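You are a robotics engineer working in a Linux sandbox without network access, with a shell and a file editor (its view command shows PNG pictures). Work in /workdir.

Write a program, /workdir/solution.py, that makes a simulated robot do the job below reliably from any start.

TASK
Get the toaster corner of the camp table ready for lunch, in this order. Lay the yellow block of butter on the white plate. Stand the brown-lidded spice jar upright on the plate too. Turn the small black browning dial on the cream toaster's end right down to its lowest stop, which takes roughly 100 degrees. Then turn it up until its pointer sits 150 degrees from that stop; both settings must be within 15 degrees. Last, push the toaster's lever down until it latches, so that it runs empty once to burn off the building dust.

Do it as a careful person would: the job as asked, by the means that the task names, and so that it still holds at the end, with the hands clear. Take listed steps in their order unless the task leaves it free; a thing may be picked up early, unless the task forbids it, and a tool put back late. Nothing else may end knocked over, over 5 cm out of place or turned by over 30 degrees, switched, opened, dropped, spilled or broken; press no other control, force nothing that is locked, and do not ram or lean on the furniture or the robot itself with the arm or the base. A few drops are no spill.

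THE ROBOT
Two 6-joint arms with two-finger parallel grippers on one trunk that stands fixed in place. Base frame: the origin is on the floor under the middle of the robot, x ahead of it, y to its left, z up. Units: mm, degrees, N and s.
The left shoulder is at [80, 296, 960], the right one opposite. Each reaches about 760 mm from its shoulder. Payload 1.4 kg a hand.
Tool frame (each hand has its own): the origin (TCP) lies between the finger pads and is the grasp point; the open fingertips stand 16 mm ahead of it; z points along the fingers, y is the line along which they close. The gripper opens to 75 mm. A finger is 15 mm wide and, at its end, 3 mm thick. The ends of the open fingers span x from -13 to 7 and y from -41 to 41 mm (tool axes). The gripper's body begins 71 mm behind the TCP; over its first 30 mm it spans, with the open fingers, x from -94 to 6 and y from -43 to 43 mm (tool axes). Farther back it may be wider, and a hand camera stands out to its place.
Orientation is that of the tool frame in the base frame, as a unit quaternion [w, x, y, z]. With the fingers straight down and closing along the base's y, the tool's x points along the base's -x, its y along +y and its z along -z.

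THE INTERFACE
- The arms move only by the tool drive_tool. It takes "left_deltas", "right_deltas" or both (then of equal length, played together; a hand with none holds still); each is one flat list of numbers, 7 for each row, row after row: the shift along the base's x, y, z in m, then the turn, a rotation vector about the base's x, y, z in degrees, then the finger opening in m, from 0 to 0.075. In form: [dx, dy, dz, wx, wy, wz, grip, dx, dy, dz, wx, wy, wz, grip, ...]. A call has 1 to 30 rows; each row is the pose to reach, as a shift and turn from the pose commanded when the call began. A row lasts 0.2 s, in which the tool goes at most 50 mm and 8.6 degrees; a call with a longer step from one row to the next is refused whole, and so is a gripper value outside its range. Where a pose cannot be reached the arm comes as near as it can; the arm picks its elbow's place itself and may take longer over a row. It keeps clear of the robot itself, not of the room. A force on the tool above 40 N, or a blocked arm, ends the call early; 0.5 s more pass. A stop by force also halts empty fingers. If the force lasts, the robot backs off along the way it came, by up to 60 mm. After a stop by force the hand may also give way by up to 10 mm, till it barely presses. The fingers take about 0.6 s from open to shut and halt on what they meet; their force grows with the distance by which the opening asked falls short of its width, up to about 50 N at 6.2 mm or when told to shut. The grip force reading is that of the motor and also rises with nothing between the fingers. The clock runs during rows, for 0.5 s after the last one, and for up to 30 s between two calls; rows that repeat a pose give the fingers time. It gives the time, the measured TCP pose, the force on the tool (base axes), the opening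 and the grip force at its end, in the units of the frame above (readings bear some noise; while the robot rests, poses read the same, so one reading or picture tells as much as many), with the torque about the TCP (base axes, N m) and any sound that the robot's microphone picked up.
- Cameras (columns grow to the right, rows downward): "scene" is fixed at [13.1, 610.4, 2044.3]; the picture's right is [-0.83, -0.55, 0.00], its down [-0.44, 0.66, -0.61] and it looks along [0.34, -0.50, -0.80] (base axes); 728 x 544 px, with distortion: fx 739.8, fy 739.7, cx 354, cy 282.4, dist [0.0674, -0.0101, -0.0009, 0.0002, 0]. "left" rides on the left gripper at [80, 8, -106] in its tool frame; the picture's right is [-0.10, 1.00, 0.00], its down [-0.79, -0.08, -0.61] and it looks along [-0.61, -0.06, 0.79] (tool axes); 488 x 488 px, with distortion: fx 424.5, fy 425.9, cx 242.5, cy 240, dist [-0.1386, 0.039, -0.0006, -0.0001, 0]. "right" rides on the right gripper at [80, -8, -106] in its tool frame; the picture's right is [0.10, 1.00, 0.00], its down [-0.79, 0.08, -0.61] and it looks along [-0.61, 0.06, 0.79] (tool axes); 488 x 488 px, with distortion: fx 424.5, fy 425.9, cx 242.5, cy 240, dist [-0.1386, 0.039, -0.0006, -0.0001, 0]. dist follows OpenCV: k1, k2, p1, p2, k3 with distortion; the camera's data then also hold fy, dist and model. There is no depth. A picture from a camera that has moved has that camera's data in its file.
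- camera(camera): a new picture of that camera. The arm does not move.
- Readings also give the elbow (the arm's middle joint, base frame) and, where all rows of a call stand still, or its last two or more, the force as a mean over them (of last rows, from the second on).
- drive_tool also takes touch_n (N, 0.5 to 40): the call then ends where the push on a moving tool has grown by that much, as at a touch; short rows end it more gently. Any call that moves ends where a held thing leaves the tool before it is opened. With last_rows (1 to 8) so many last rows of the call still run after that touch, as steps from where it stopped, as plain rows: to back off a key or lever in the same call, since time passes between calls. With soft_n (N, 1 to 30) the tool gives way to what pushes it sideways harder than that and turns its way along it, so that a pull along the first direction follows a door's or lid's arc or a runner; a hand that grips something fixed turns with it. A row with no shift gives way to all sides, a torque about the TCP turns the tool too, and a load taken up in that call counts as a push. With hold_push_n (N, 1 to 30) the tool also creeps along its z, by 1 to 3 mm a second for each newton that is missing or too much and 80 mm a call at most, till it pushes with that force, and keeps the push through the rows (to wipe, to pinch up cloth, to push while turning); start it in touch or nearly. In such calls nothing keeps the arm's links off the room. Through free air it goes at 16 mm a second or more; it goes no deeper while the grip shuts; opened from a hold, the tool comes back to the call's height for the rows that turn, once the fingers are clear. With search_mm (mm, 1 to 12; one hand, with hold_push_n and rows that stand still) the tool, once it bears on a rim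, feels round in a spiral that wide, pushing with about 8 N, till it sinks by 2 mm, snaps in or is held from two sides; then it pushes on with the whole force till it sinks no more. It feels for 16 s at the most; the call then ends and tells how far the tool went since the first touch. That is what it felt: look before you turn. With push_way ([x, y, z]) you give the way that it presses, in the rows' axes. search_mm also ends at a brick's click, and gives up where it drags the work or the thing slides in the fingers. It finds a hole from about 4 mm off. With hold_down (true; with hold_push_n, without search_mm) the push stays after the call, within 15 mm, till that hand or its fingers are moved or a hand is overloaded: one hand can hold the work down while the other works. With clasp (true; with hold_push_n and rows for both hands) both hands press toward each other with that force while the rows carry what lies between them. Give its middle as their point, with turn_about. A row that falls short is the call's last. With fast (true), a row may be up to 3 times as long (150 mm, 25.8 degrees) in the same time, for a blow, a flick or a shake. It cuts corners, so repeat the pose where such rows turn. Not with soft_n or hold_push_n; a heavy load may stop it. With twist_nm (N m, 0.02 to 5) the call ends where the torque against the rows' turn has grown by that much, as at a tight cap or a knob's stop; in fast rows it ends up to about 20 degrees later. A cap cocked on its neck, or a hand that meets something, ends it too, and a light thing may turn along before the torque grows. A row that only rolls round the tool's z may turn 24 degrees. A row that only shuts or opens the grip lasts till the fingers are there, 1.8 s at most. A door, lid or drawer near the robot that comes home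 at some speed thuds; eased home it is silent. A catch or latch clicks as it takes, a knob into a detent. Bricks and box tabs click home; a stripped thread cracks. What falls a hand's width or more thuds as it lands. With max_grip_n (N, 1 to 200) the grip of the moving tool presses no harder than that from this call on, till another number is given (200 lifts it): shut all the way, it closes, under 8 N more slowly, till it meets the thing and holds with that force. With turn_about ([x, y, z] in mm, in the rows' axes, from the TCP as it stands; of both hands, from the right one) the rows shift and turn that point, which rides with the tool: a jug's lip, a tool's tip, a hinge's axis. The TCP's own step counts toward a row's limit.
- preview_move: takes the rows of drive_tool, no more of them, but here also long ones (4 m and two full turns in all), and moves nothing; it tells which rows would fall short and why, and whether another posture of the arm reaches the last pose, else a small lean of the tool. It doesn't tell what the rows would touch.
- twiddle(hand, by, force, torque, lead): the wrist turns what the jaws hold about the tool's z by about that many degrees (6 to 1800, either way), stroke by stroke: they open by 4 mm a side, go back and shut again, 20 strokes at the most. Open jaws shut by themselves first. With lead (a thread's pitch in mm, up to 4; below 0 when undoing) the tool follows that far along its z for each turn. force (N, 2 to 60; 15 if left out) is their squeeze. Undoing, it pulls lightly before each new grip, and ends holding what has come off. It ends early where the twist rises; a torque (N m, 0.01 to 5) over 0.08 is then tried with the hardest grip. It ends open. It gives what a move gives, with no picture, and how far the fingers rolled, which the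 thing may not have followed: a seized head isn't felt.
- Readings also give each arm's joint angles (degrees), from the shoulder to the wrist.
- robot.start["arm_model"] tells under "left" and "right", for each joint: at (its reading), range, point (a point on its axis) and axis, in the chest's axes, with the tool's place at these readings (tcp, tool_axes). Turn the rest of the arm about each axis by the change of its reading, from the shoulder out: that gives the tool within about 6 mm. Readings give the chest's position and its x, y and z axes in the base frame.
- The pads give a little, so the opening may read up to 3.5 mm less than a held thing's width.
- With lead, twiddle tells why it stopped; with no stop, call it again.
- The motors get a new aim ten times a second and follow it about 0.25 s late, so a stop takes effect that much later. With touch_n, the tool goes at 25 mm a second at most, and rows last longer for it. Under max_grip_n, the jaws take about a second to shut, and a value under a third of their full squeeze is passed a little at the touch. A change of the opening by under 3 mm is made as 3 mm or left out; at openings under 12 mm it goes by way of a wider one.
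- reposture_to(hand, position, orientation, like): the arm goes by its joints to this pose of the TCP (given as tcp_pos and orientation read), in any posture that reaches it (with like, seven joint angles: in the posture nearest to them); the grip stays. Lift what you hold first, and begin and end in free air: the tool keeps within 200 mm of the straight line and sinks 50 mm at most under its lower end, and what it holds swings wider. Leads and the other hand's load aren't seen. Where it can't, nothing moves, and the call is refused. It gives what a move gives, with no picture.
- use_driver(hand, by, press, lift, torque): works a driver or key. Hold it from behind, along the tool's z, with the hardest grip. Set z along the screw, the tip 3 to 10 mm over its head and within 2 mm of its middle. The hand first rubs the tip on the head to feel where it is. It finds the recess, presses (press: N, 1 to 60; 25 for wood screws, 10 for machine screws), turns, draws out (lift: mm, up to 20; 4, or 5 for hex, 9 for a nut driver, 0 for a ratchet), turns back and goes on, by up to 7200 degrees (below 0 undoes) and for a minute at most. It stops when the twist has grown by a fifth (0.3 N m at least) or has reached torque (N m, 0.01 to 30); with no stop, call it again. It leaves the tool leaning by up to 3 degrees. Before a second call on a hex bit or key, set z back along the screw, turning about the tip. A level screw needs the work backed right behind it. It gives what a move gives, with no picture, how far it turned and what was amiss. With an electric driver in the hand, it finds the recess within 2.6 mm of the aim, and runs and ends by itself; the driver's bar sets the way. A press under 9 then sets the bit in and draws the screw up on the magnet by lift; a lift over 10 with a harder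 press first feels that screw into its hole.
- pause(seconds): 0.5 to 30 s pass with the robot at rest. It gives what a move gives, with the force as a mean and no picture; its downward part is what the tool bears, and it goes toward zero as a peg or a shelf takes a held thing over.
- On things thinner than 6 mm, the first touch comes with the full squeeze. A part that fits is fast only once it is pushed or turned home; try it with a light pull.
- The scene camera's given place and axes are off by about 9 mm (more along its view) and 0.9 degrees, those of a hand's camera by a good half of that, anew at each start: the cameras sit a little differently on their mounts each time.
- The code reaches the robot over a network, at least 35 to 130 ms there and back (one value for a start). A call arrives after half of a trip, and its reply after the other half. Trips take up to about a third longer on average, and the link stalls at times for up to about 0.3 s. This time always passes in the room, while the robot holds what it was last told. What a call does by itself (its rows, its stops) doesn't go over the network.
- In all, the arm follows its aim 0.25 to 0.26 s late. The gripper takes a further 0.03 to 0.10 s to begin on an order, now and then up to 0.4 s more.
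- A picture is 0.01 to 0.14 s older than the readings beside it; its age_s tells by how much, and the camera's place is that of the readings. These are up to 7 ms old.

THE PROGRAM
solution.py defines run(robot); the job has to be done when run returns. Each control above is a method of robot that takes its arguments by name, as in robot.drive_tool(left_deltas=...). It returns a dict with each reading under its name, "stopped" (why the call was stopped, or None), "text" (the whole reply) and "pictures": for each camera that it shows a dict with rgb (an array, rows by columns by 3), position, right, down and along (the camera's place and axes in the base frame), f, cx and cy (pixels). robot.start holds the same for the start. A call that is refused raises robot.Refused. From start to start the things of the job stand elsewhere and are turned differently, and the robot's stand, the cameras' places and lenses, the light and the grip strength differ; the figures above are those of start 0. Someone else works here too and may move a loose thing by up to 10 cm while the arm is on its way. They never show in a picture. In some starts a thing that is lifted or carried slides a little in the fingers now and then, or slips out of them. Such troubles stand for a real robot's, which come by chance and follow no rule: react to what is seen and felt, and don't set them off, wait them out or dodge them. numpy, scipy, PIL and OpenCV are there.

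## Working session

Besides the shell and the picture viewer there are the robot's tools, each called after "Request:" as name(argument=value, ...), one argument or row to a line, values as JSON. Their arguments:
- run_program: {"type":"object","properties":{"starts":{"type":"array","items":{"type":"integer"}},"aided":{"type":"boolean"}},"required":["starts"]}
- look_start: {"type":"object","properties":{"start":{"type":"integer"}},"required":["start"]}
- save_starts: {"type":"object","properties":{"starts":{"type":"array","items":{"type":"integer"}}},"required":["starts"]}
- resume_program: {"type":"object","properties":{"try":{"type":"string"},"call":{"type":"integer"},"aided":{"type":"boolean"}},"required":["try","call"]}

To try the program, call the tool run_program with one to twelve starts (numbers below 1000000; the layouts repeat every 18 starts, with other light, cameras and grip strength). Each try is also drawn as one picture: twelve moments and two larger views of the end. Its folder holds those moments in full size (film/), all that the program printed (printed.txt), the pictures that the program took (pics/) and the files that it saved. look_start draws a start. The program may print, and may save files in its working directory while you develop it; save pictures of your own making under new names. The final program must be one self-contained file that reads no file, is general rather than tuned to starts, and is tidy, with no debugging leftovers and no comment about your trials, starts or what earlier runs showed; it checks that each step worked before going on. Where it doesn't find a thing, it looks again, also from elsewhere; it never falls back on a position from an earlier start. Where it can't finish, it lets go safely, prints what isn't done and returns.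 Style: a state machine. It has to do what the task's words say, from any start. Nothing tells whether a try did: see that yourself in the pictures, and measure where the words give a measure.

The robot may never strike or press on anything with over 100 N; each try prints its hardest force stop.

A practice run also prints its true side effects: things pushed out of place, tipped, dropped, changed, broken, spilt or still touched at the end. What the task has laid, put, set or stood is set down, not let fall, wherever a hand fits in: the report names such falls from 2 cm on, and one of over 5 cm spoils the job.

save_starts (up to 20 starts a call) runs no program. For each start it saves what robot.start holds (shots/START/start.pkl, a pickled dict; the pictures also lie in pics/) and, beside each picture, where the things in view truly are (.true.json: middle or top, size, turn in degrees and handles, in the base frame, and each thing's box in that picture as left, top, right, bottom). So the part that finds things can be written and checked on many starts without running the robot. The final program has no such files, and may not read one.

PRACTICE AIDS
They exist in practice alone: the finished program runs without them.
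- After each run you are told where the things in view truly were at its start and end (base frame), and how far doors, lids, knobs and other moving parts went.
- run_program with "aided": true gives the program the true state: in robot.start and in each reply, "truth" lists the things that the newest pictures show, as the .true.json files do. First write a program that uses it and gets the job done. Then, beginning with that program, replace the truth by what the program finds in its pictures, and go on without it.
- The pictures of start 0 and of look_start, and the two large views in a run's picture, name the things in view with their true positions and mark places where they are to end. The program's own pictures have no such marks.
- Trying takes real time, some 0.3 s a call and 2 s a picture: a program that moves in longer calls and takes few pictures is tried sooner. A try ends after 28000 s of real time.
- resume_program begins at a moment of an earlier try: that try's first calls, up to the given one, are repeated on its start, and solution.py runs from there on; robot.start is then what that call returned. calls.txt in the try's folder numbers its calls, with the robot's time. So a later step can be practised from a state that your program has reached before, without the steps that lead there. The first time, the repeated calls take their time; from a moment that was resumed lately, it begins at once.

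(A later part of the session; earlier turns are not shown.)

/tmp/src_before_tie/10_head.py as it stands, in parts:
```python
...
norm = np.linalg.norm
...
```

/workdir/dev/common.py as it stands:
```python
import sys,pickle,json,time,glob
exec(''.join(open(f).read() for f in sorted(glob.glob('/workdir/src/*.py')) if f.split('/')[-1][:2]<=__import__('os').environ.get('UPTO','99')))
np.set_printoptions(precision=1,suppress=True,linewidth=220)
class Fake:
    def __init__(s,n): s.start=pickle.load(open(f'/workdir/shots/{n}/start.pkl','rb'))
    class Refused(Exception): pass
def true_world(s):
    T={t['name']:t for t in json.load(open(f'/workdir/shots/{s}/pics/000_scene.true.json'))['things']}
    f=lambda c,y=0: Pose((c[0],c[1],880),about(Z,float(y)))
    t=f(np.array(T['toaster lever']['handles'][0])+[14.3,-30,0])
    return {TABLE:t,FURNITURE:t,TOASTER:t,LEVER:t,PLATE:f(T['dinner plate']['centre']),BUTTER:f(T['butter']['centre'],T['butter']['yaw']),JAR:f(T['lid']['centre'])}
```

View /workdir/runs/031_start33/film.png

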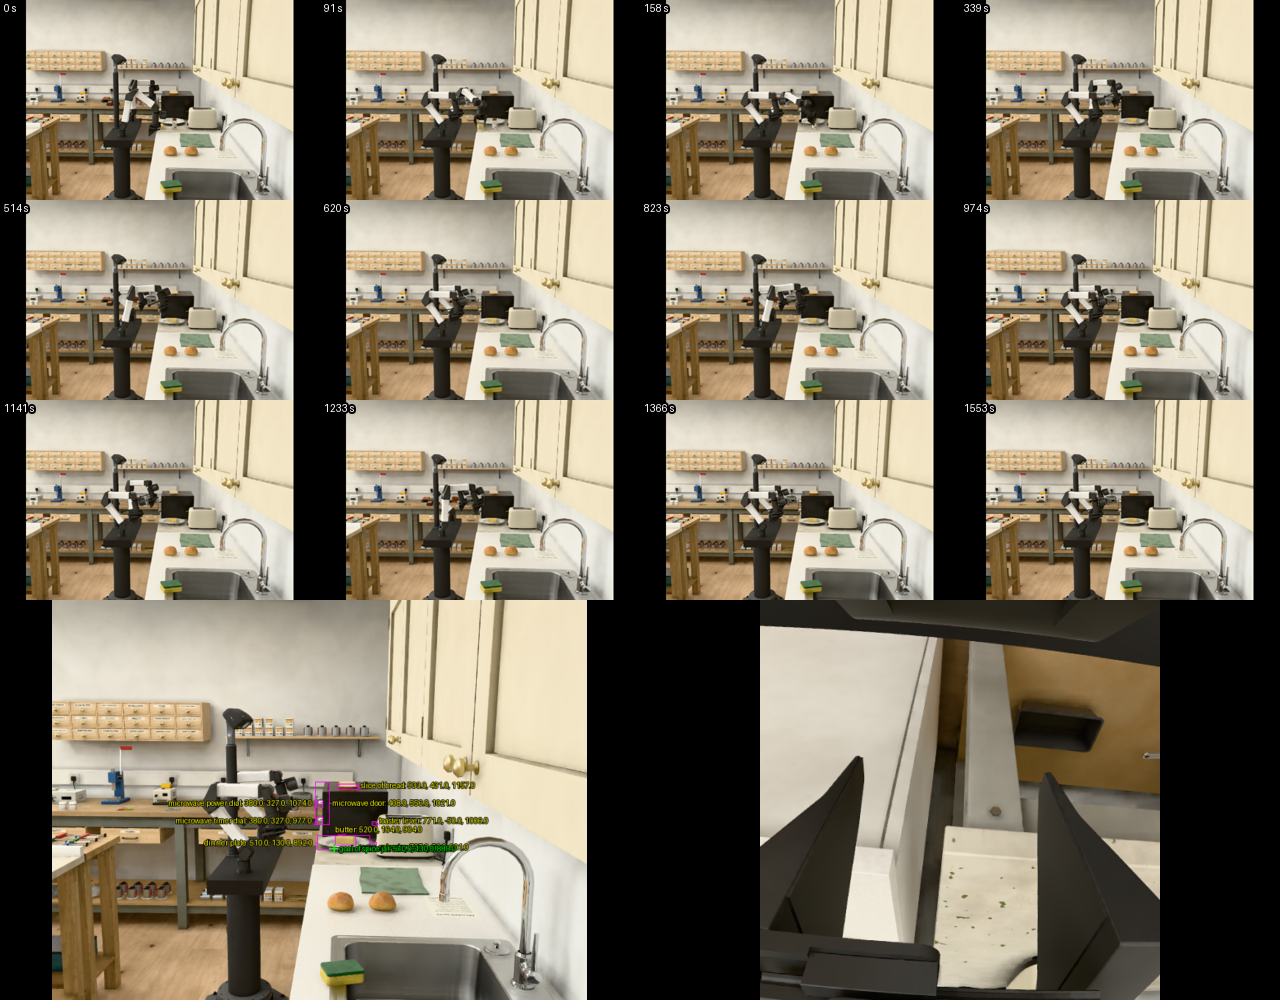

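```bash
cd /workdir && grep -E "==|locate|correct|TROUBLE" runs/031_start33/notes.txt | cut -c1-170 | head -62; python3 - <<'EOF'
import pickle,numpy as np
for s in range(30,42):
    p=pickle.load(open(f'runs/031_start{s}/start.pkl','rb'))['pictures']['scene']; c=np.array(p['position']); d=c-[500,0,880]
    print(s,c.round(),p['f'],'range',round(np.linalg.norm(d)),'elev',round(np.degrees(np.arcsin(d[2]/np.linalg.norm(d)))))
EOF
COLS=2 python3 dev/overlay.py runs/031_start33 /tmp/o.png 5 85 88 93
```

```text
[0] == PARK
[3] == ORIENT
[4]   locate dark 3 None
[4]   locate bright 1 (array([561.8, 180.3, 890.5]), 0.0, [1.0, 0.92])
[5]   locate dark 3 None
[5]   locate bright 1 (array([561.7, 189.6, 878.2]), -5.5, [1.0, 0.92])
[8]   locate bright 1 None
[11]   locate bright 1 (array([510.1, 129.8, 870.4]), -5.5, [0.94, 0.94])
[11]   locate bright 1 (array([561.4, 181.4, 880. ]), -5.5, [0.94, 0.95])
[11]   locate dark 3 (array([709.1, -27.2, 880.4]), -1.2, [1.0, 0.84])
[14]   locate dark 4 (array([695.1, -51. , 905.2]), 3.1, [1.0, 0.67])
[14]   correct right by [22.8 56.6  1.9 -3.4  4.3 -4.4] error [22.8 56.6  1.9 -3.4  4.3 -4.4]
[19]   locate dark 4 (array([688.1, -25.3, 877.8]), -1.6, [1.0, 0.93])
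[19]   correct left by [16.4 -2.9 -7.3 -0.6 -1.5  0.5] error [39.2 53.7 -7.3 -0.6 -1.5  0.5]
[22]   locate brown 1 (array([579.5, -81.3, 881.4]), 0.3, [1.0, 0.88])
[22] == SURVEY
[23]   locate dark 3 None
[23]   locate bright 1 (array([561.7, 163.9, 883.7]), 5.2, [1.0, 0.92])
[23]   locate yellow 1 (array([449.6, -60.7, 880.1]), 92.1, [1.0, 0.81])
[26]   locate bright 1 (array([549.3, 172.6, 888.1]), 5.2, [0.65, 0.99])
[26]   locate bright 1 (array([562.1, 180.4, 880. ]), 5.2, [0.65, 0.99])
[26]   locate dark 3 (array([702.3, -39.7, 879.6]), -3.1, [1.0, 0.86])
[27]   locate brown 1 (array([579.5, -74.4, 879.5]), 0.6, [1.0, 0.94])
[27] == CHOOSE
[27] == PICK butter left 21 goal [571.8 206.8 886. ]
[31]   locate yellow 1 (array([440.2, -51.9, 869.9]), 98.7, [0.91, 0.63])
[31]   correct left by [ 15.2 -13.1  11.2   1.9   0.9  -6.7] error [54.4 40.6  3.9  1.3 -0.6 -6.2]
[35]   locate yellow 1 (array([454.4, -61.6, 883.6]), 92.1, [1.0, 0.97])
[35]   correct left by [-4.5  1.8 -3.8 -0.8  0.4 -0. ] error [49.9 42.3  0.   0.5 -0.2 -6.3]
[42]   locate bright 1 (array([565.8, 184.1, 878.6]), 4.2, [0.67, 0.91])
[42]   locate brown 1 (array([579.7, -75.6, 880.2]), 0.9, [1.0, 0.94])
[43] == CARRY
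[45]   locate bright 1 (array([563.6, 179.6, 879.8]), 4.0, [0.86, 0.91])
[45]   locate brown 1 (array([579.4, -75.4, 880.2]), 0.9, [1.0, 0.94])
[49]   locate bright 1 (array([561.2, 183.9, 878.2]), 0.2, [0.38, 0.95])
[49]   locate brown 1 None
[50] == SET_DOWN
[58] == PARK
[60] == SURVEY
[61]   locate dark 3 None
[61]   locate bright 1 (array([560.5, 160.5, 884.4]), -5.1, [1.0, 0.92])
[61]   locate yellow 1 (array([551.8, 268.3, 879.6]), 81.6, [0.5, 0.9])
[64]   locate bright 1 (array([550.5, 171.1, 887. ]), -5.1, [0.63, 0.99])
[64]   locate bright 1 (array([561., 180., 880.]), -5.1, [0.63, 0.99])
[64]   locate dark 3 (array([701.2, -40.3, 879.4]), -3.1, [1.0, 0.91])
[65]   locate brown 1 (array([580.5, -73.9, 881.1]), 0.7, [1.0, 0.94])
[65] == CHOOSE
[65] == PICK jar left 19 goal [605.1 176.1 886. ]
[68]   locate brown 1 (array([578.8, -69.7, 881.1]), 0.7, [1.0, 0.94])
[68]   correct left by [ 2.   1.1 -1.1 -0.2  0.   0. ] error [51.9 43.5 -1.1  0.3 -0.1 -6.3]
[71]   locate brown 1 (array([583.9, -67.1, 879.8]), 0.7, [1.0, 0.89])
[71]   correct left by [-3.  -1.7  0.2 -0.   0.2 -0. ] error [49.  41.8 -0.8  0.3  0.1 -6.3]
[77]   locate bright 1 None
[77]   locate yellow 1 None
[78] == CARRY
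[80]   locate bright 1 (array([565.3, 181.7, 878.7]), -5.3, [0.41, 0.95])
[80]   locate yellow 1 None
[84]   locate bright 1 (array([560.9, 175. , 880.8]), -10.8, [0.78, 0.95])
[84]   locate yellow 1 (array([552.6, 199.7, 894.2]), 79.1, [0.63, 0.77])
[85] == SET_DOWN
[90] == PARK
[92] == SURVEY
30 [ 225. -528. 1744.] 739.8 range 1050 elev 55
31 [ 203.  588. 1732.] 739.8 range 1077 elev 52
32 [ 691.  500. 1826.] 739.8 range 1086 elev 61
33 [  479. -2646.  1538.] 739.8 range 2727 elev 14
34 [ 355. -508. 1810.] 739.8 range 1069 elev 60
35 [ 219.  580. 1750.] 602.5 range 1083 elev 53
36 [1.000e+00 7.070e+02 1.275e+03] 670.2 range 952 elev 25
37 [-295. -846. 2238.] 739.8 range 1786 elev 49
38 [ 157.  560. 1733.] 587.5 range 1077 elev 52
39 [ 198. -557. 1713.] 514.0 range 1047 elev 53
40 [  57. -609. 2065.] 739.8 range 1404 elev 58
41 [ 648.  462. 1787.] 739.8 range 1028 elev 62
```

View /tmp/o.png

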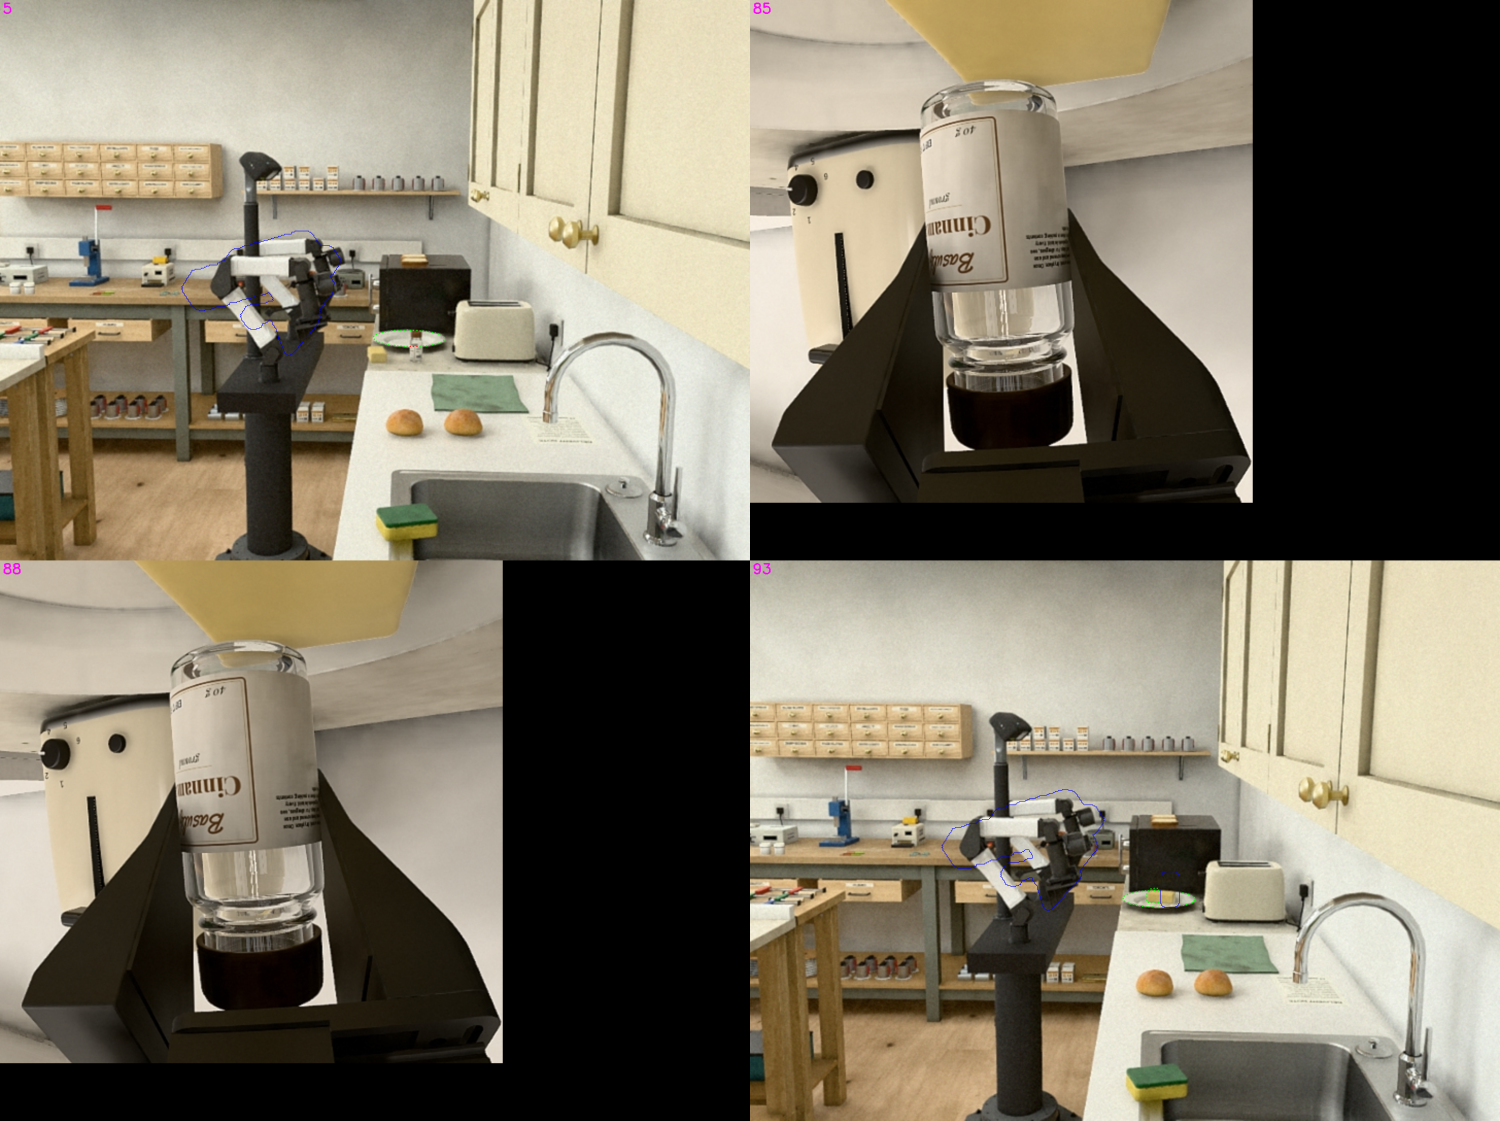

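```bash
cd /workdir && grep -E "==|locate|correct|TROUBLE" runs/031_start40/notes.txt | cut -c1-170 | head -100
```

```text
[0] == PARK
[2] == ORIENT
[3]   locate dark 3 (array([680.5,  26. , 872.2]), 1.1, [1.0, 0.97])
[4]   locate dark 3 (array([680.8,  26.2, 879.8]), 1.1, [1.0, 0.97])
[4]   locate bright 1 (array([521. , 185.3, 882.4]), -0.2, [1.0, 0.99])
[7]   locate dark 4 (array([661.1,   3.8, 849.5]), -1.4, [1.0, 0.92])
[7]   correct right by [ 4.5  7.1  1.7  0.8 -5.5  2.5] error [ 4.5  7.1  1.7  0.8 -5.5  2.5]
[12]   locate dark 4 (array([667.8,  17.2, 882.4]), -0.4, [1.0, 0.94])
[12]   correct left by [ 1.2 -6.3 -9.   2.4 -2.5  1.4] error [ 5.7  0.8 -9.   2.4 -2.5  1.4]
[15]   locate brown 1 (array([554.6, -64.6, 880.2]), 2.0, [1.0, 0.96])
[15] == SURVEY
[16]   locate dark 3 (array([680.7,  26.2, 879.8]), 1.1, [1.0, 0.97])
[16]   locate bright 1 (array([521. , 185.3, 882.5]), -0.0, [1.0, 0.99])
[16]   locate yellow 1 (array([452. , -34.8, 878.2]), 168.4, [1.0, 0.98])
[17]   locate brown 1 (array([554.1, -65.1, 881.3]), 3.5, [1.0, 0.96])
[17] == CHOOSE
[17] == PICK butter left 21 goal [526.5 214.6 886. ]
[20]   locate yellow 1 (array([447.2, -40.9, 872.1]), 168.8, [0.7, 0.92])
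[20]   correct left by [ 6.4  4.1  9.1  1.   1.4 -0.4] error [12.1  4.9  0.2  3.4 -1.1  1. ]
[25]   locate yellow 1 (array([452. , -34.5, 881. ]), 168.4, [1.0, 0.87])
[25]   correct left by [-0.8 -1.1 -1.  -0.1 -0.1  0. ] error [11.4  3.8 -0.9  3.3 -1.3  1. ]
[31]   locate bright 1 (array([523.8, 188.9, 878. ]), 1.9, [0.52, 0.98])
[31]   locate brown 1 (array([554.9, -64.4, 879.8]), 3.6, [1.0, 0.96])
[32] == CARRY
[34]   locate bright 1 (array([522.7, 187.6, 880.1]), -0.3, [0.46, 0.98])
[34]   locate brown 1 (array([554.8, -64.4, 879.8]), 3.5, [1.0, 0.96])
[38]   locate bright 1 (array([520.1, 184.5, 884.2]), -0.7, [0.68, 0.99])
[38]   locate brown 1 (array([554.6, -64.7, 880.3]), 4.1, [1.0, 0.96])
[39] == SET_DOWN
[47] == PARK
[48] == SURVEY
[49]   locate dark 3 (array([680.8,  26.2, 879.7]), 1.1, [1.0, 0.97])
[49]   locate bright 1 (array([521. , 185.2, 882.6]), 0.2, [1.0, 0.99])
[49]   locate yellow 1 (array([525.7, 213.3, 884.6]), 170.4, [1.0, 0.98])
[50]   locate brown 1 (array([554.1, -65.1, 881.3]), 3.9, [1.0, 0.96])
[50] == CHOOSE
[50] == PICK jar right 25 goal [505.7 151.  886. ]
[53]   locate brown 1 (array([566.1, -29.9, 873.3]), 3.9, [1.0, 0.71])
[53] TROUBLE in pick the jar is 37 mm from where it was
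[53] == RECOVER
[55] == PARK
[57] == SURVEY
[58]   locate dark 3 (array([680.7,  26.1, 879.8]), 1.1, [1.0, 0.97])
[58]   locate bright 1 (array([521. , 185.3, 882.5]), 0.1, [1.0, 0.99])
[58]   locate yellow 1 (array([525.7, 213. , 885. ]), 170.4, [1.0, 0.98])
[59]   locate brown 1 (array([554.2, -65.1, 881.2]), 4.9, [1.0, 0.96])
[59] == CHOOSE
[59] == PICK jar right 25 goal [505.7 151.  886. ]
[62]   locate brown 1 (array([565.7, -30.4, 873.3]), 4.9, [1.0, 0.72])
[62] TROUBLE in pick the jar is 37 mm from where it was
[62] == RECOVER
[64] == PARK
[66] == SURVEY
[67]   locate dark 3 (array([680.7,  26.1, 879.8]), 1.1, [1.0, 0.96])
[67]   locate bright 1 (array([521. , 185.3, 882.4]), -0.1, [1.0, 0.99])
[67]   locate yellow 1 (array([526.4, 213.9, 883.5]), 170.4, [1.0, 0.98])
[68]   locate brown 1 (array([554.1, -65.1, 881.2]), 5.0, [1.0, 0.96])
[68] == INSPECT
[69]   locate brown 1 (array([554.5, -64.7, 880.3]), 1.8, [1.0, 0.96])
[69]   locate brown 1 (array([587. , -29.2, 883. ]), 50.0, [1.0, 0.73])
[72] == PARK
[74]   locate brown 1 (array([546.8, -68.2, 880.9]), 5.3, [1.0, 0.93])
[74]   locate brown 1 (array([553.4, -65.9, 882.9]), 5.3, [1.0, 0.96])
[74] == CHOOSE
[74] == PICK jar right 25 goal [505.7 151.  886. ]
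[77]   locate brown 1 (array([564. , -31.3, 873.5]), 5.3, [1.0, 0.73])
[77] TROUBLE in pick the jar is 35 mm from where it was
[77] == RECOVER
[79] == PARK
[81] == SURVEY
[82]   locate dark 3 (array([680.8,  26.2, 879.7]), 1.1, [1.0, 0.97])
[82]   locate bright 1 (array([521.1, 185.3, 882.4]), -0.4, [1.0, 0.99])
[82]   locate yellow 1 (array([525.4, 212.6, 885.4]), 170.2, [1.0, 0.98])
[83]   locate brown 1 (array([554.1, -65.1, 881.3]), 5.3, [1.0, 0.96])
[83] == INSPECT
[84]   locate brown 1 (array([554.5, -64.7, 880.3]), 2.0, [1.0, 0.96])
[84]   locate brown 1 (array([586.6, -29.6, 883. ]), 50.0, [1.0, 0.64])
[87] == PARK
[89]   locate brown 1 (array([548.7, -67.7, 879.8]), 1.4, [1.0, 0.91])
[89]   locate brown 1 (array([553.3, -66. , 883. ]), 3.0, [1.0, 0.96])
[89] == CHOOSE
[89] == PICK jar right 25 goal [505.7 151.  886. ]
[92]   locate brown 1 (array([567.7, -28.2, 873.3]), 3.0, [1.0, 0.73])
[92] TROUBLE in pick the jar is 39 mm from where it was
[92] == RECOVER
[94] == PARK
[96] == SURVEY
[97]   locate dark 3 (array([680.7,  26.1, 879.8]), 1.1, [1.0, 0.97])
[97]   locate bright 1 (array([521. , 185.3, 882.4]), -0.0, [1.0, 0.99])
[97]   locate yellow 1 (array([525.8, 213.3, 884.4]), 170.5, [1.0, 0.98])
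[98]   locate brown 1 (array([554.2, -65.1, 881.2]), 3.9, [1.0, 0.96])
[98] == INSPECT
[99]   locate brown 1 (array([554.6, -64.6, 880.2]), 2.1, [1.0, 0.96])
[99]   locate brown 1 (array([586.5, -29.8, 883.1]), 50.0, [1.0, 0.64])
[102] == PARK
[104]   locate brown 1 (array([548.1, -68.4, 880. ]), 1.9, [1.0, 0.96])
[104]   locate brown 1 (array([553.4, -66. , 883. ]), 3.6, [1.0, 0.96])
[104] == CHOOSE
[104] == PICK jar right 25 goal [505.7 151.  886. ]
[107]   locate brown 1 (array([548.8, -63.5, 872.1]), 3.6, [1.0, 0.89])
```

```bash
cd /workdir && grep -E "^\[(10[4-9]|11[0-9])\]" runs/031_start40/notes.txt | cut -c1-200; grep -E "^\[(5[0-3])\]" runs/031_start40/notes.txt | cut -c1-200; COLS=3 python3 dev/overlay.py runs/031_start40 /tmp/o.png 7 53 107
```

```text
[104]  r t266 n46 at [ 180. -292.  989.] off [-1.6  0.5 -0.4  0.4 -0.6 -0.1] dq [-30.2 -66.6  67.4  10.8  -8.1 -15.6] strain [ 0.2  0.5 -0.1 -0.1  0.2  0.1] F [1. 2. 1.] gap 75.1 0.1
[104]   locate brown 1 (array([548.1, -68.4, 880. ]), 1.9, [1.0, 0.96])
[104]   locate brown 1 (array([553.4, -66. , 883. ]), 3.6, [1.0, 0.96])
[104] == CHOOSE
[104] == PICK jar right 25 goal [505.7 151.  886. ]
[106]  r t278 n54 at [ 525. -122.  970.] off [-0.4  0.9 -5.5 -0.   0.7 -0. ] dq [  9.2  63.8 -37.  -51.5 -42.9 -32.5] strain [ 0.1 -0.  -0.4  0.1  0.1 -0.2] F [-4. -1.  0.] gap 75.1 0.1
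[107]   locate brown 1 (array([548.8, -63.5, 872.1]), 3.6, [1.0, 0.89])
[107]   correct right by [ 6.  -0.7  8.1 -0.2  0.1  0. ] error [10.6  6.4  9.8  0.6 -5.5  2.5]
[108]  r t279 n1 at [ 529. -117.  970.] off [-0.8 -1.8 -0.8  0.   0.1 -0.1] dq [ 0.9 -0.5  3.  -3.9  0.6  0.9] strain [ 0.2 -0.1 -0.4  0.3  0.2 -0.2] F [7. 0. 0.] gap 75.1 0.1
[109]  r t280 n4 at [543. -87. 954.] off [ 0.   0.8  1.3 -0.2 -0.2  0.2] dq [ 3.4  4.8 -2.7 -4.4  2.3  3.2] strain [ 0.  -0.  -0.2 -0.1  0.   0.1] F [-5. -2.  0.] gap 75.1 0.0
[110]   locate brown 1 (array([558. , -62.2, 878.9]), 3.6, [1.0, 0.77])
[110]   correct right by [-3.1 -1.9  1.2 -0.2  0.1  0. ] error [ 7.5  4.5 11.1  0.4 -5.3  2.5]
[111]  r t282 n4 at [554. -65. 937.] off [-1.1 -0.5 -1.  -0.2  0.1 -0. ] dq [ 2.4  5.  -2.9 -3.8  1.6  2.7] strain [-0.1 -0.1 -0.1 -0.2 -0.1 -0. ] F [-5. -1.  0.] gap 75.1 0.0
[112]  r t286 n8 at [556. -65. 938.] off [ 2.2  0.4  1.3  0.1 -0.5 -0.1] dq [0. 0. 0. 0. 0. 0.] strain [-0.1 -0.2  0.1  0.3 -0.2 -0.1] F [-4. -1. -0.] gap 42.5 20.2
[115]  r t287 n3 at [554. -65. 939.] off [-2.4 -1.4 -4.4 -0.3  0.7 -0. ] dq [ 0.  -0.3 -0.7  1.   0.  -0. ] strain [-0.1 -0.4 -0.2  0.  -0.1 -0.1] F [ 2.  0. -2.] gap 42.5 20.9
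[116]   locate bright 1 (array([521.1, 185.3, 882.3]), 0.6, [1.0, 0.99])
[116]   locate yellow 1 (array([525.2, 211.8, 886.6]), 170.1, [1.0, 0.98])
[117] == CARRY
[118]  r t289 n6 at [561.   2. 939.] off [-5.  -4.1 -4.8 -0.8  1.2 -0. ] dq [  7.7   6.7 -11.    0.1   6.6   7.1] strain [-0.  -0.2 -0.7 -1.1 -0.2  0.1] F [-8. -4. -1.] gap 42.5 20.9
[119]   locate bright 1 (array([520.6, 184.2, 883.6]), 1.5, [0.79, 0.99])
[119]   locate yellow 1 (array([525.1, 211.9, 886.5]), 170.1, [1.0, 0.98])
[50]   locate brown 1 (array([554.1, -65.1, 881.3]), 3.9, [1.0, 0.96])
[50] == CHOOSE
[50] == PICK jar right 25 goal [505.7 151.  886. ]
[52]  r t104 n55 at [ 528. -124.  970.] off [ 1.7 -1.1 -5.2 -0.1  0.3  0.1] dq [  8.7  64.2 -37.2 -51.4 -44.2 -33.2] strain [ 0.  -0.2  0.2 -0.1 -0.2  0.1] F [-4. -1.  1.] gap 75.1 0.0
[53]   locate brown 1 (array([566.1, -29.9, 873.3]), 3.9, [1.0, 0.71])
[53] TROUBLE in pick the jar is 37 mm from where it was
[53] == RECOVER
```

View /tmp/o.png

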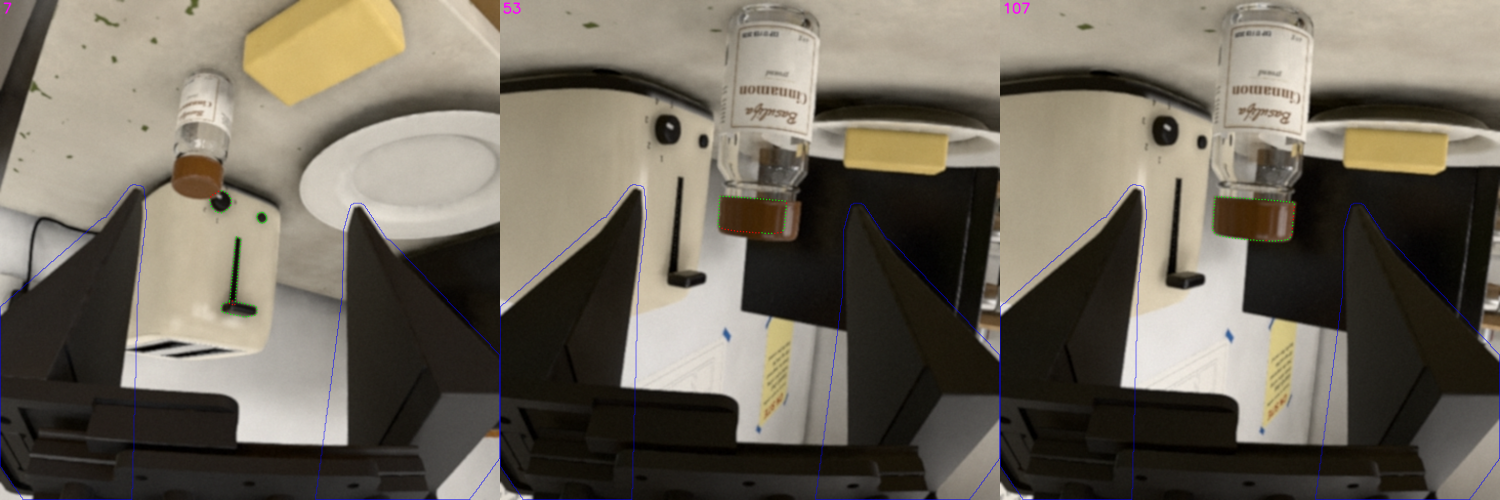

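```bash
cd /workdir && grep -E "==|locate|correct|TROUBLE" runs/031_start36/notes.txt | grep -vE "== (PARK|RECOVER|CHOOSE)" | cut -c1-150 | awk '/DIAL/{exit} 1' | sed 's/array//; s/  */ /g' | head -150
```

```text
[2] == ORIENT
[3] locate dark 3 (([630.9, -21.1, 878.1]), 0.6, [1.0, 0.97])
[4] locate dark 3 (([631.3, -21.4, 879.9]), 0.7, [1.0, 0.97])
[4] locate bright 1 (([472.5, 181.6, 877.9]), -1.8, [0.8, 0.52])
[7] locate dark 4 (([621.2, -20.5, 892. ]), -0.3, [1.0, 0.94])
[7] correct right by [12. -0. -9.2 -1.8 -0.2 1. ] error [12. -0. -9.2 -1.8 -0.2 1. ]
[12] locate dark 4 (([626.9, -25.2, 872.4]), 0.8, [1.0, 0.95])
[12] correct left by [-6.7 -0.3 -4.6 1. -3.4 -0.1] error [ 5.2 -0.4 -4.6 1. -3.4 -0.1]
[15] locate brown 1 None
[18] locate bright 1 (([467.7, 185.3, 878.3]), -1.7, [0.5, 0.99])
[18] locate bright 1 (([469.8, 184.5, 880. ]), -1.8, [0.5, 0.99])
[18] locate brown 1 (([ 474.5, -189. , 880.5]), 1.3, [0.95, 0.97])
[18] == SURVEY
[19] locate dark 3 (([631.2, -21.4, 879.9]), 0.7, [1.0, 0.97])
[19] locate bright 1 (([479.7, 169.3, 870. ]), -1.0, [0.79, 0.51])
[19] locate yellow 1 (([609. , 102.9, 877.1]), 114.9, [1.0, 0.4])
[20] == INSPECT
[21] locate brown 1 None
[21] locate brown 1 None
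[24] locate brown 1 (([ 472.5, -192.8, 882.4]), 4.1, [1.0, 0.99])
[24] == PICK butter left 4 goal [476.7 209.9 886. ]
[28] locate yellow 1 None
[28] TROUBLE in pick the butter is not in sight where it was
[33] == SURVEY
[34] locate dark 3 (([631.2, -21.4, 879.9]), 0.6, [1.0, 0.97])
[34] locate bright 1 (([471.9, 181.9, 878.1]), -1.5, [0.8, 0.51])
[34] locate yellow 1 (([626.9, 93.9, 883.8]), 136.1, [1.0, 0.42])
[35] == INSPECT
[36] locate brown 1 None
[36] locate brown 1 None
[39] locate brown 1 (([ 472.9, -193.2, 882.2]), 5.0, [1.0, 0.99])
[39] TROUBLE in choose neither arm can take the butter where it belongs
[41] == SURVEY
[42] locate dark 3 (([631.2, -21.3, 879.9]), 0.7, [1.0, 0.96])
[42] locate bright 1 (([479.6, 169.5, 870.1]), 1.1, [0.79, 0.54])
[42] locate yellow 1 None
[45] locate bright 1 (([467.3, 184. , 878.4]), 1.1, [0.51, 0.99])
[45] locate bright 1 (([467.3, 183.6, 879.9]), 1.1, [0.51, 0.99])
[45] locate yellow 1 (([484.2, -59.1, 873.9]), 11.4, [1.0, 0.99])
[46] == INSPECT
[47] locate brown 1 None
[47] locate brown 1 None
[50] locate brown 1 (([ 472.8, -193.3, 881.8]), 3.0, [1.0, 0.98])
[50] == PICK butter left 21 goal [462.4 211.1 886. ]
[54] locate yellow 1 (([482.7, -62.8, 874. ]), 11.6, [1.0, 0.93])
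[54] correct left by [-3.3 -1.7 9.5 -0.3 3.4 -0.2] error [ 2. -2. 4.8 0.7 0. -0.3]
[57] locate yellow 1 (([474.9, -66.7, 880.5]), 11.0, [1.0, 0.79])
[57] correct left by [-0.4 1.2 -0.5 0.5 -0.1 0.4] error [ 1.6 -0.9 4.3 1.2 -0.1 0.2]
[63] locate bright 1 (([480.6, 168.5, 869.5]), 5.6, [1.0, 0.62])
[63] locate brown 1 None
[64] == CARRY
[66] locate bright 1 (([471.5, 182.5, 878.5]), -0.7, [0.96, 0.58])
[66] locate brown 1 None
[70] locate bright 1 None
[70] locate brown 1 None
[71] == SET_DOWN
[80] == SURVEY
[81] locate dark 3 (([631.3, -21.4, 879.9]), 0.7, [1.0, 0.96])
[81] locate bright 1 (([480. , 168.9, 869.9]), -0.2, [0.8, 0.54])
[81] locate yellow 1 None
[84] locate bright 1 (([467.3, 184.1, 878.5]), -0.2, [0.53, 0.99])
[84] locate bright 1 (([467.2, 183.3, 880. ]), -0.2, [0.53, 0.99])
[84] locate yellow 1 (([470.6, 223.2, 880.1]), 9.8, [0.52, 0.97])
[85] == INSPECT
[86] locate brown 1 None
[86] locate brown 1 None
[89] locate brown 1 (([ 473.7, -194.1, 881.6]), 3.0, [1.0, 0.98])
[89] locate brown 1 None
[89] == PICK jar right 25 goal [479.2 147.3 886. ]
[92] locate brown 1 (([ 470. , -194.6, 877.7]), 3.0, [1.0, 0.99])
[92] correct right by [5.3 0.6 2.3 0.3 0.2 0. ] error [17.3 0.6 -6.9 -1.5 0. 1. ]
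[94] locate brown 1 (([ 478.2, -191.3, 880.1]), 3.0, [1.0, 0.87])
[94] correct right by [-2.5 -1.9 0.1 -0.2 0.5 0. ] error [14.8 -1.3 -6.8 -1.7 0.6 1.1]
[101] locate bright 1 (([471.2, 182.5, 878.5]), -2.7, [0.8, 0.51])
[101] locate yellow 1 (([535.6, 225.9, 961.4]), 5.9, [1.0, 0.41])
[101] == REPLAN
[102] == CARRY
[104] locate bright 1 (([471.3, 182.1, 878.3]), -1.9, [0.76, 0.5])
[104] locate yellow 1 (([582.3, 69.9, 786.1]), 11.2, [1.0, 0.45])
[104] == REPLAN
[105] == CARRY
[107] locate bright 1 None
[107] locate yellow 1 (([534.3, 227.3, 963.3]), 2.5, [1.0, 0.43])
[107] == REPLAN
[108] == CARRY
[110] locate bright 1 None
[110] locate yellow 1 (([580.5, 73.9, 789. ]), 9.6, [1.0, 0.4])
[110] == REPLAN
[111] == CARRY
[113] locate bright 1 None
[113] locate yellow 1 (([524.8, 237.6, 969.3]), 2.0, [1.0, 0.47])
[113] == REPLAN
[114] == CARRY
[116] locate bright 1 (([470.1, 182.4, 878.8]), 0.3, [0.76, 0.49])
[116] locate yellow 1 None
[119] locate bright 1 (([470.7, 182.7, 878.8]), -5.2, [0.8, 0.5])
[119] locate yellow 1 (([584.7, 56.7, 778.4]), 8.9, [1.0, 0.4])
[119] == REPLAN
[120] == CARRY
[122] locate bright 1 None
[122] locate yellow 1 (([532.6, 229.8, 965. ]), 4.6, [1.0, 0.44])
[122] == REPLAN
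[123] == CARRY
[125] locate bright 1 None
[125] locate yellow 1 (([591.4, 60. , 779.9]), 8.8, [1.0, 0.43])
[125] == REPLAN
[126] == CARRY
[128] locate bright 1 (([476.8, 171.1, 871.9]), 1.2, [0.74, 0.52])
[128] locate yellow 1 (([537.2, 225. , 962.1]), 4.5, [1.0, 0.41])
[128] == REPLAN
[129] == CARRY
[131] locate bright 1 (([477.6, 171. , 871.6]), 1.4, [0.75, 0.53])
[131] locate yellow 1 (([589.4, 62.3, 781. ]), 9.1, [1.0, 0.47])
[131] == REPLAN
[132] == CARRY
[134] locate bright 1 None
[134] locate yellow 1 (([535.3, 227. , 962. ]), 6.8, [1.0, 0.41])
[134] == REPLAN
[135] == CARRY
[137] locate bright 1 (([477.5, 170.5, 871.5]), 1.8, [0.75, 0.5])
[137] locate yellow 1 (([570.5, 77. , 791.6]), 10.8, [1.0, 0.44])
[137] == REPLAN
[138] == CARRY
[140] locate bright 1 None
[140] locate yellow 1 None
[144] locate bright 1 None
[144] locate yellow 1 (([539.5, 223.2, 960.3]), 6.2, [1.0, 0.41])
[144] == REPLAN
[145] == CARRY
[149] locate bright 1 (([478.5, 170.4, 870.9]), 6.3, [0.8, 0.57])
[149] locate yellow 1 (([584.8, 68.9, 785.9]), 8.2, [1.0, 0.41])
[149] == REPLAN
[150] == CARRY
[152] locate bright 1 (([471.4, 182.3, 878.4]), -2.3, [0.78, 0.49])
[152] locate yellow 1 None
[156] locate bright 1 None
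[156] locate yellow 1 (([540.5, 222.9, 959.2]), 7.0, [1.0, 0.47])
[156] == REPLAN
[157] == CARRY
[164] locate bright 1 (([471.2, 182.3, 878.5]), -1.3, [0.8, 0.53])
[164] locate yellow 1 (([578.9, 64.7, 783.6]), 9.5, [1.0, 0.42])
[164] == REPLAN
[165] == CARRY
[167] locate bright 1 (([471.5, 181.9, 878.2]), -5.3, [0.78, 0.49])
[167] locate yellow 1 (([539.4, 223.4, 960.5]), 7.9, [1.0, 0.51])
[167] == REPLAN
[168] == CARRY
[170] locate bright 1 (([471.2, 182.4, 878.5]), -2.6, [0.79, 0.48])
[170] locate yellow 1 None
[173] locate bright 1 (([471.7, 182.2, 878.3]), 0.5, [0.8, 0.51])
```

```bash
cd /workdir && COLS=2 python3 dev/overlay.py runs/031_start36 /tmp/o.png 19 81 101 104
```

```text
(no output)
```

View /tmp/o.png

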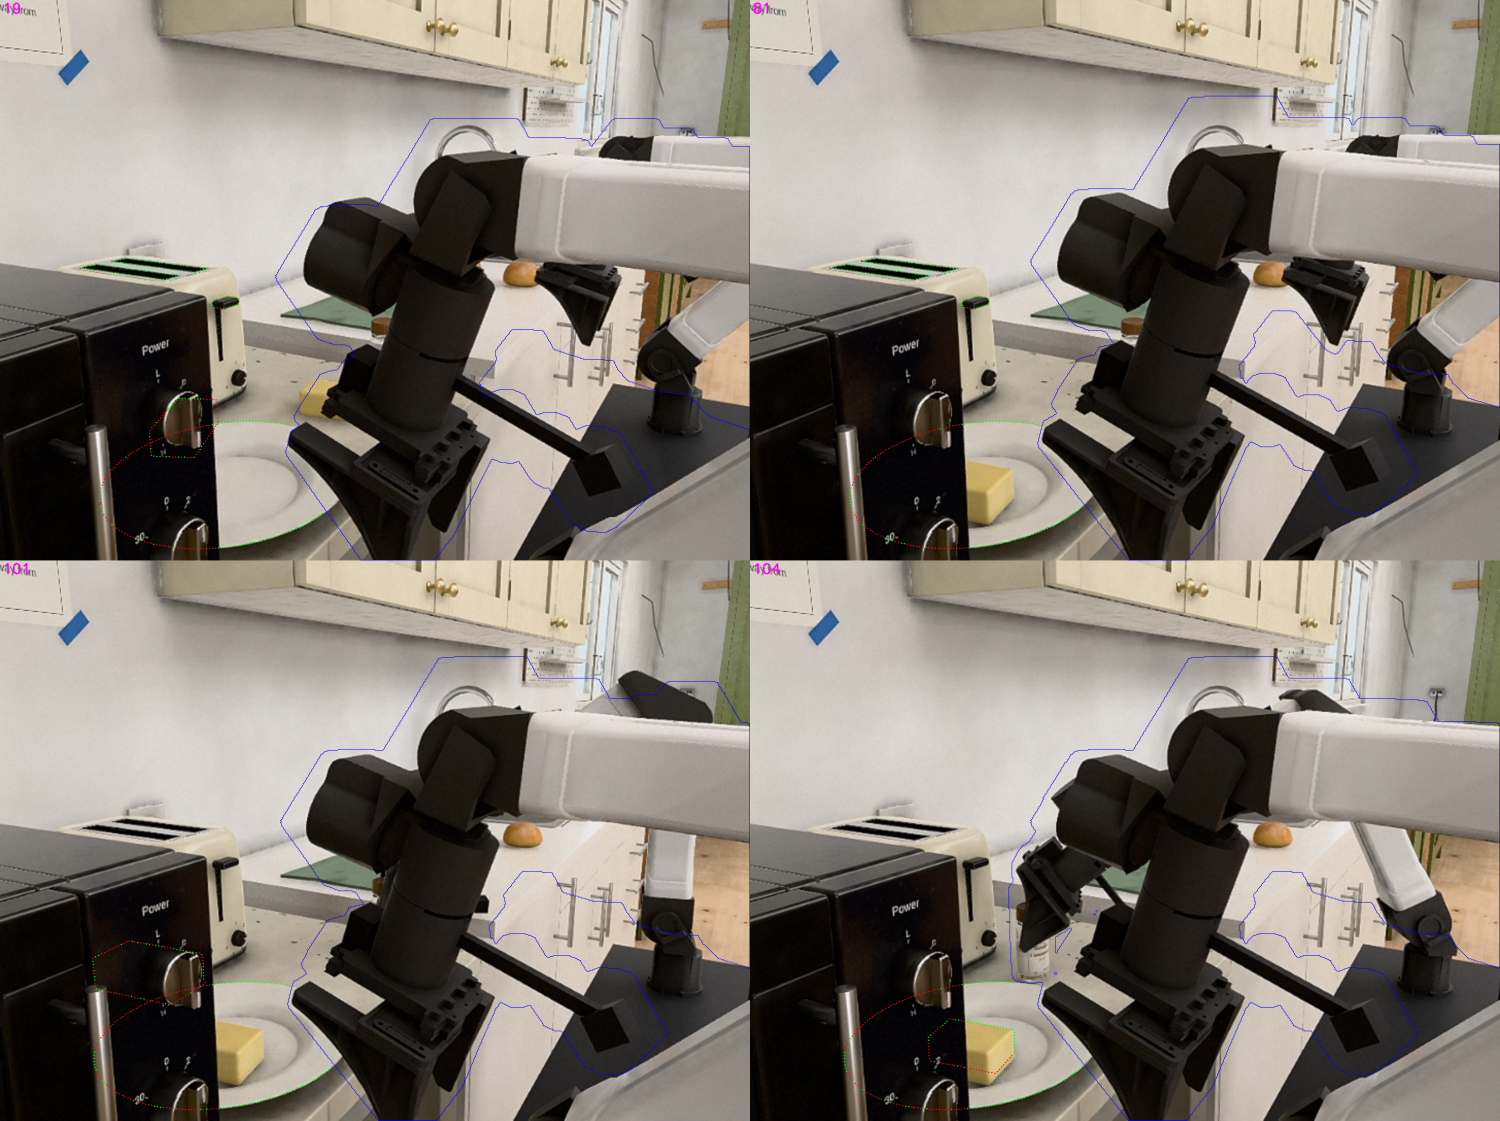

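Request:
save_starts(
  starts=[42,43,44,45,46,47,48,49,50,51,52,53,54,55,56,57,58,59,60,61],
)

```text
shots/42: start.pkl, pics/000_scene.true.json, pics/000_right.true.json, pics/000_left.true.json
shots/43: start.pkl, pics/000_scene.true.json, pics/000_right.true.json, pics/000_left.true.json
shots/44: start.pkl, pics/000_scene.true.json, pics/000_right.true.json, pics/000_left.true.json
shots/45: start.pkl, pics/000_scene.true.json, pics/000_right.true.json, pics/000_left.true.json
shots/46: start.pkl, pics/000_scene.true.json, pics/000_right.true.json, pics/000_left.true.json
shots/47: start.pkl, pics/000_scene.true.json, pics/000_right.true.json, pics/000_left.true.json
shots/48: start.pkl, pics/000_scene.true.json, pics/000_right.true.json, pics/000_left.true.json
shots/49: start.pkl, pics/000_scene.true.json, pics/000_right.true.json, pics/000_left.true.json
shots/50: start.pkl, pics/000_scene.true.json, pics/000_right.true.json, pics/000_left.true.json
shots/51: start.pkl, pics/000_scene.true.json, pics/000_right.true.json, pics/000_left.true.json
shots/52: start.pkl, pics/000_scene.true.json, pics/000_right.true.json, pics/000_left.true.json
shots/53: start.pkl, pics/000_scene.true.json, pics/000_right.true.json, pics/000_left.true.json
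shots/54: start.pkl, pics/000_scene.true.json, pics/000_right.true.json, pics/000_left.true.json
shots/55: start.pkl, pics/000_scene.true.json, pics/000_right.true.json, pics/000_left.true.json
shots/56: start.pkl, pics/000_scene.true.json, pics/000_right.true.json, pics/000_left.true.json
shots/57: start.pkl, pics/000_scene.true.json, pics/000_right.true.json, pics/000_left.true.json
shots/58: start.pkl, pics/000_scene.true.json, pics/000_right.true.json, pics/000_left.true.json
shots/59: start.pkl, pics/000_scene.true.json, pics/000_right.true.json, pics/000_left.true.json
shots/60: start.pkl, pics/000_scene.true.json, pics/000_right.true.json, pics/000_left.true.json
shots/61: start.pkl, pics/000_scene.true.json, pics/000_right.true.json, pics/000_left.true.json
```

Request:
save_starts(
  starts=[62,63,64,65,66,67,68,69,70,71,72,73,74,75,76,77,78,79,80,81],
)

```text
shots/62: start.pkl, pics/000_scene.true.json, pics/000_right.true.json, pics/000_left.true.json
shots/63: start.pkl, pics/000_scene.true.json, pics/000_right.true.json, pics/000_left.true.json
shots/64: start.pkl, pics/000_scene.true.json, pics/000_right.true.json, pics/000_left.true.json
shots/65: start.pkl, pics/000_scene.true.json, pics/000_right.true.json, pics/000_left.true.json
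shots/66: start.pkl, pics/000_scene.true.json, pics/000_right.true.json, pics/000_left.true.json
shots/67: start.pkl, pics/000_scene.true.json, pics/000_right.true.json, pics/000_left.true.json
shots/68: start.pkl, pics/000_scene.true.json, pics/000_right.true.json, pics/000_left.true.json
shots/69: start.pkl, pics/000_scene.true.json, pics/000_right.true.json, pics/000_left.true.json
shots/70: start.pkl, pics/000_scene.true.json, pics/000_right.true.json, pics/000_left.true.json
shots/71: start.pkl, pics/000_scene.true.json, pics/000_right.true.json, pics/000_left.true.json
shots/72: start.pkl, pics/000_scene.true.json, pics/000_right.true.json, pics/000_left.true.json
shots/73: start.pkl, pics/000_scene.true.json, pics/000_right.true.json, pics/000_left.true.json
shots/74: start.pkl, pics/000_scene.true.json, pics/000_right.true.json, pics/000_left.true.json
shots/75: start.pkl, pics/000_scene.true.json, pics/000_right.true.json, pics/000_left.true.json
shots/76: start.pkl, pics/000_scene.true.json, pics/000_right.true.json, pics/000_left.true.json
shots/77: start.pkl, pics/000_scene.true.json, pics/000_right.true.json, pics/000_left.true.json
shots/78: start.pkl, pics/000_scene.true.json, pics/000_right.true.json, pics/000_left.true.json
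shots/79: start.pkl, pics/000_scene.true.json, pics/000_right.true.json, pics/000_left.true.json
shots/80: start.pkl, pics/000_scene.true.json, pics/000_right.true.json, pics/000_left.true.json
shots/81: start.pkl, pics/000_scene.true.json, pics/000_right.true.json, pics/000_left.true.json
```

```bash
cd /workdir && cat > dev/t_cams.py <<'EOF'
import pickle,numpy as np,os,glob
rows=[]
for s in sorted(map(int,os.listdir('shots'))):
    p=pickle.load(open(f'shots/{s}/start.pkl','rb'))['pictures']['scene']; c=np.array(p['position']); d=c-[500,0,880]
    rows.append((round(np.degrees(np.arcsin(d[2]/np.linalg.norm(d)))),s,round(np.linalg.norm(d)),round(np.degrees(np.arctan2(d[1],d[0]))),round(p['f'])))
rows.sort(); print(len(rows)); print(' '.join(f"{s}:e{e},r{r},a{a},f{f};" for e,s,r,a,f in rows[:30])); print([r[0] for r in rows])
EOF
python3 dev/t_cams.py
```

```text
120
72:e19,r1286,a131,f740; 27:e39,r1829,a-86,f740; 114:e39,r1351,a-102,f740; 148:e39,r1339,a-103,f740; 149:e39,r1438,a-90,f740; 145:e41,r1003,a-105,f740; 64:e42,r1742,a119,f740; 59:e43,r1106,a-108,f740; 104:e44,r1115,a-104,f740; 125:e44,r1013,a-90,f740; 65:e45,r1014,a85,f740; 7:e46,r1029,a-113,f738; 14:e46,r1127,a-117,f740; 16:e46,r1011,a-107,f740; 124:e47,r1021,a-125,f534; 136:e47,r1003,a117,f740; 10:e48,r1007,a121,f557; 138:e48,r1023,a-112,f734; 141:e48,r1031,a-125,f540; 43:e49,r1030,a-121,f530; 45:e49,r1117,a-106,f740; 115:e49,r1385,a-124,f740; 118:e49,r1010,a119,f740; 13:e50,r1068,a126,f551; 49:e50,r1077,a95,f740; 61:e50,r1379,a-135,f740; 74:e50,r1066,a70,f740; 75:e50,r1032,a-130,f493; 76:e50,r1019,a-96,f740; 133:e50,r1035,a-119,f535;
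[19, 39, 39, 39, 39, 41, 42, 43, 44, 44, 45, 46, 46, 46, 47, 47, 48, 48, 48, 49, 49, 49, 49, 50, 50, 50, 50, 50, 50, 50, 50, 50, 51, 51, 51, 51, 51, 52, 52, 52, 52, 52, 52, 52, 52, 52, 52, 52, 52, 52, 53, 53, 53, 53, 54, 54, 55, 55, 55, 55, 55, 55, 55, 56, 56, 56, 56, 56, 56, 56, 56, 56, 56, 56, 56, 56, 56, 56, 57, 57, 57, 57, 57, 57, 57, 57, 58, 58, 58, 58, 58, 58, 58, 58, 58, 58, 59, 59, 59, 59, 59, 59, 60, 60, 60, 60, 60, 60, 61, 61, 61, 62, 62, 62, 62, 62, 62, 62, 62, 63]
```

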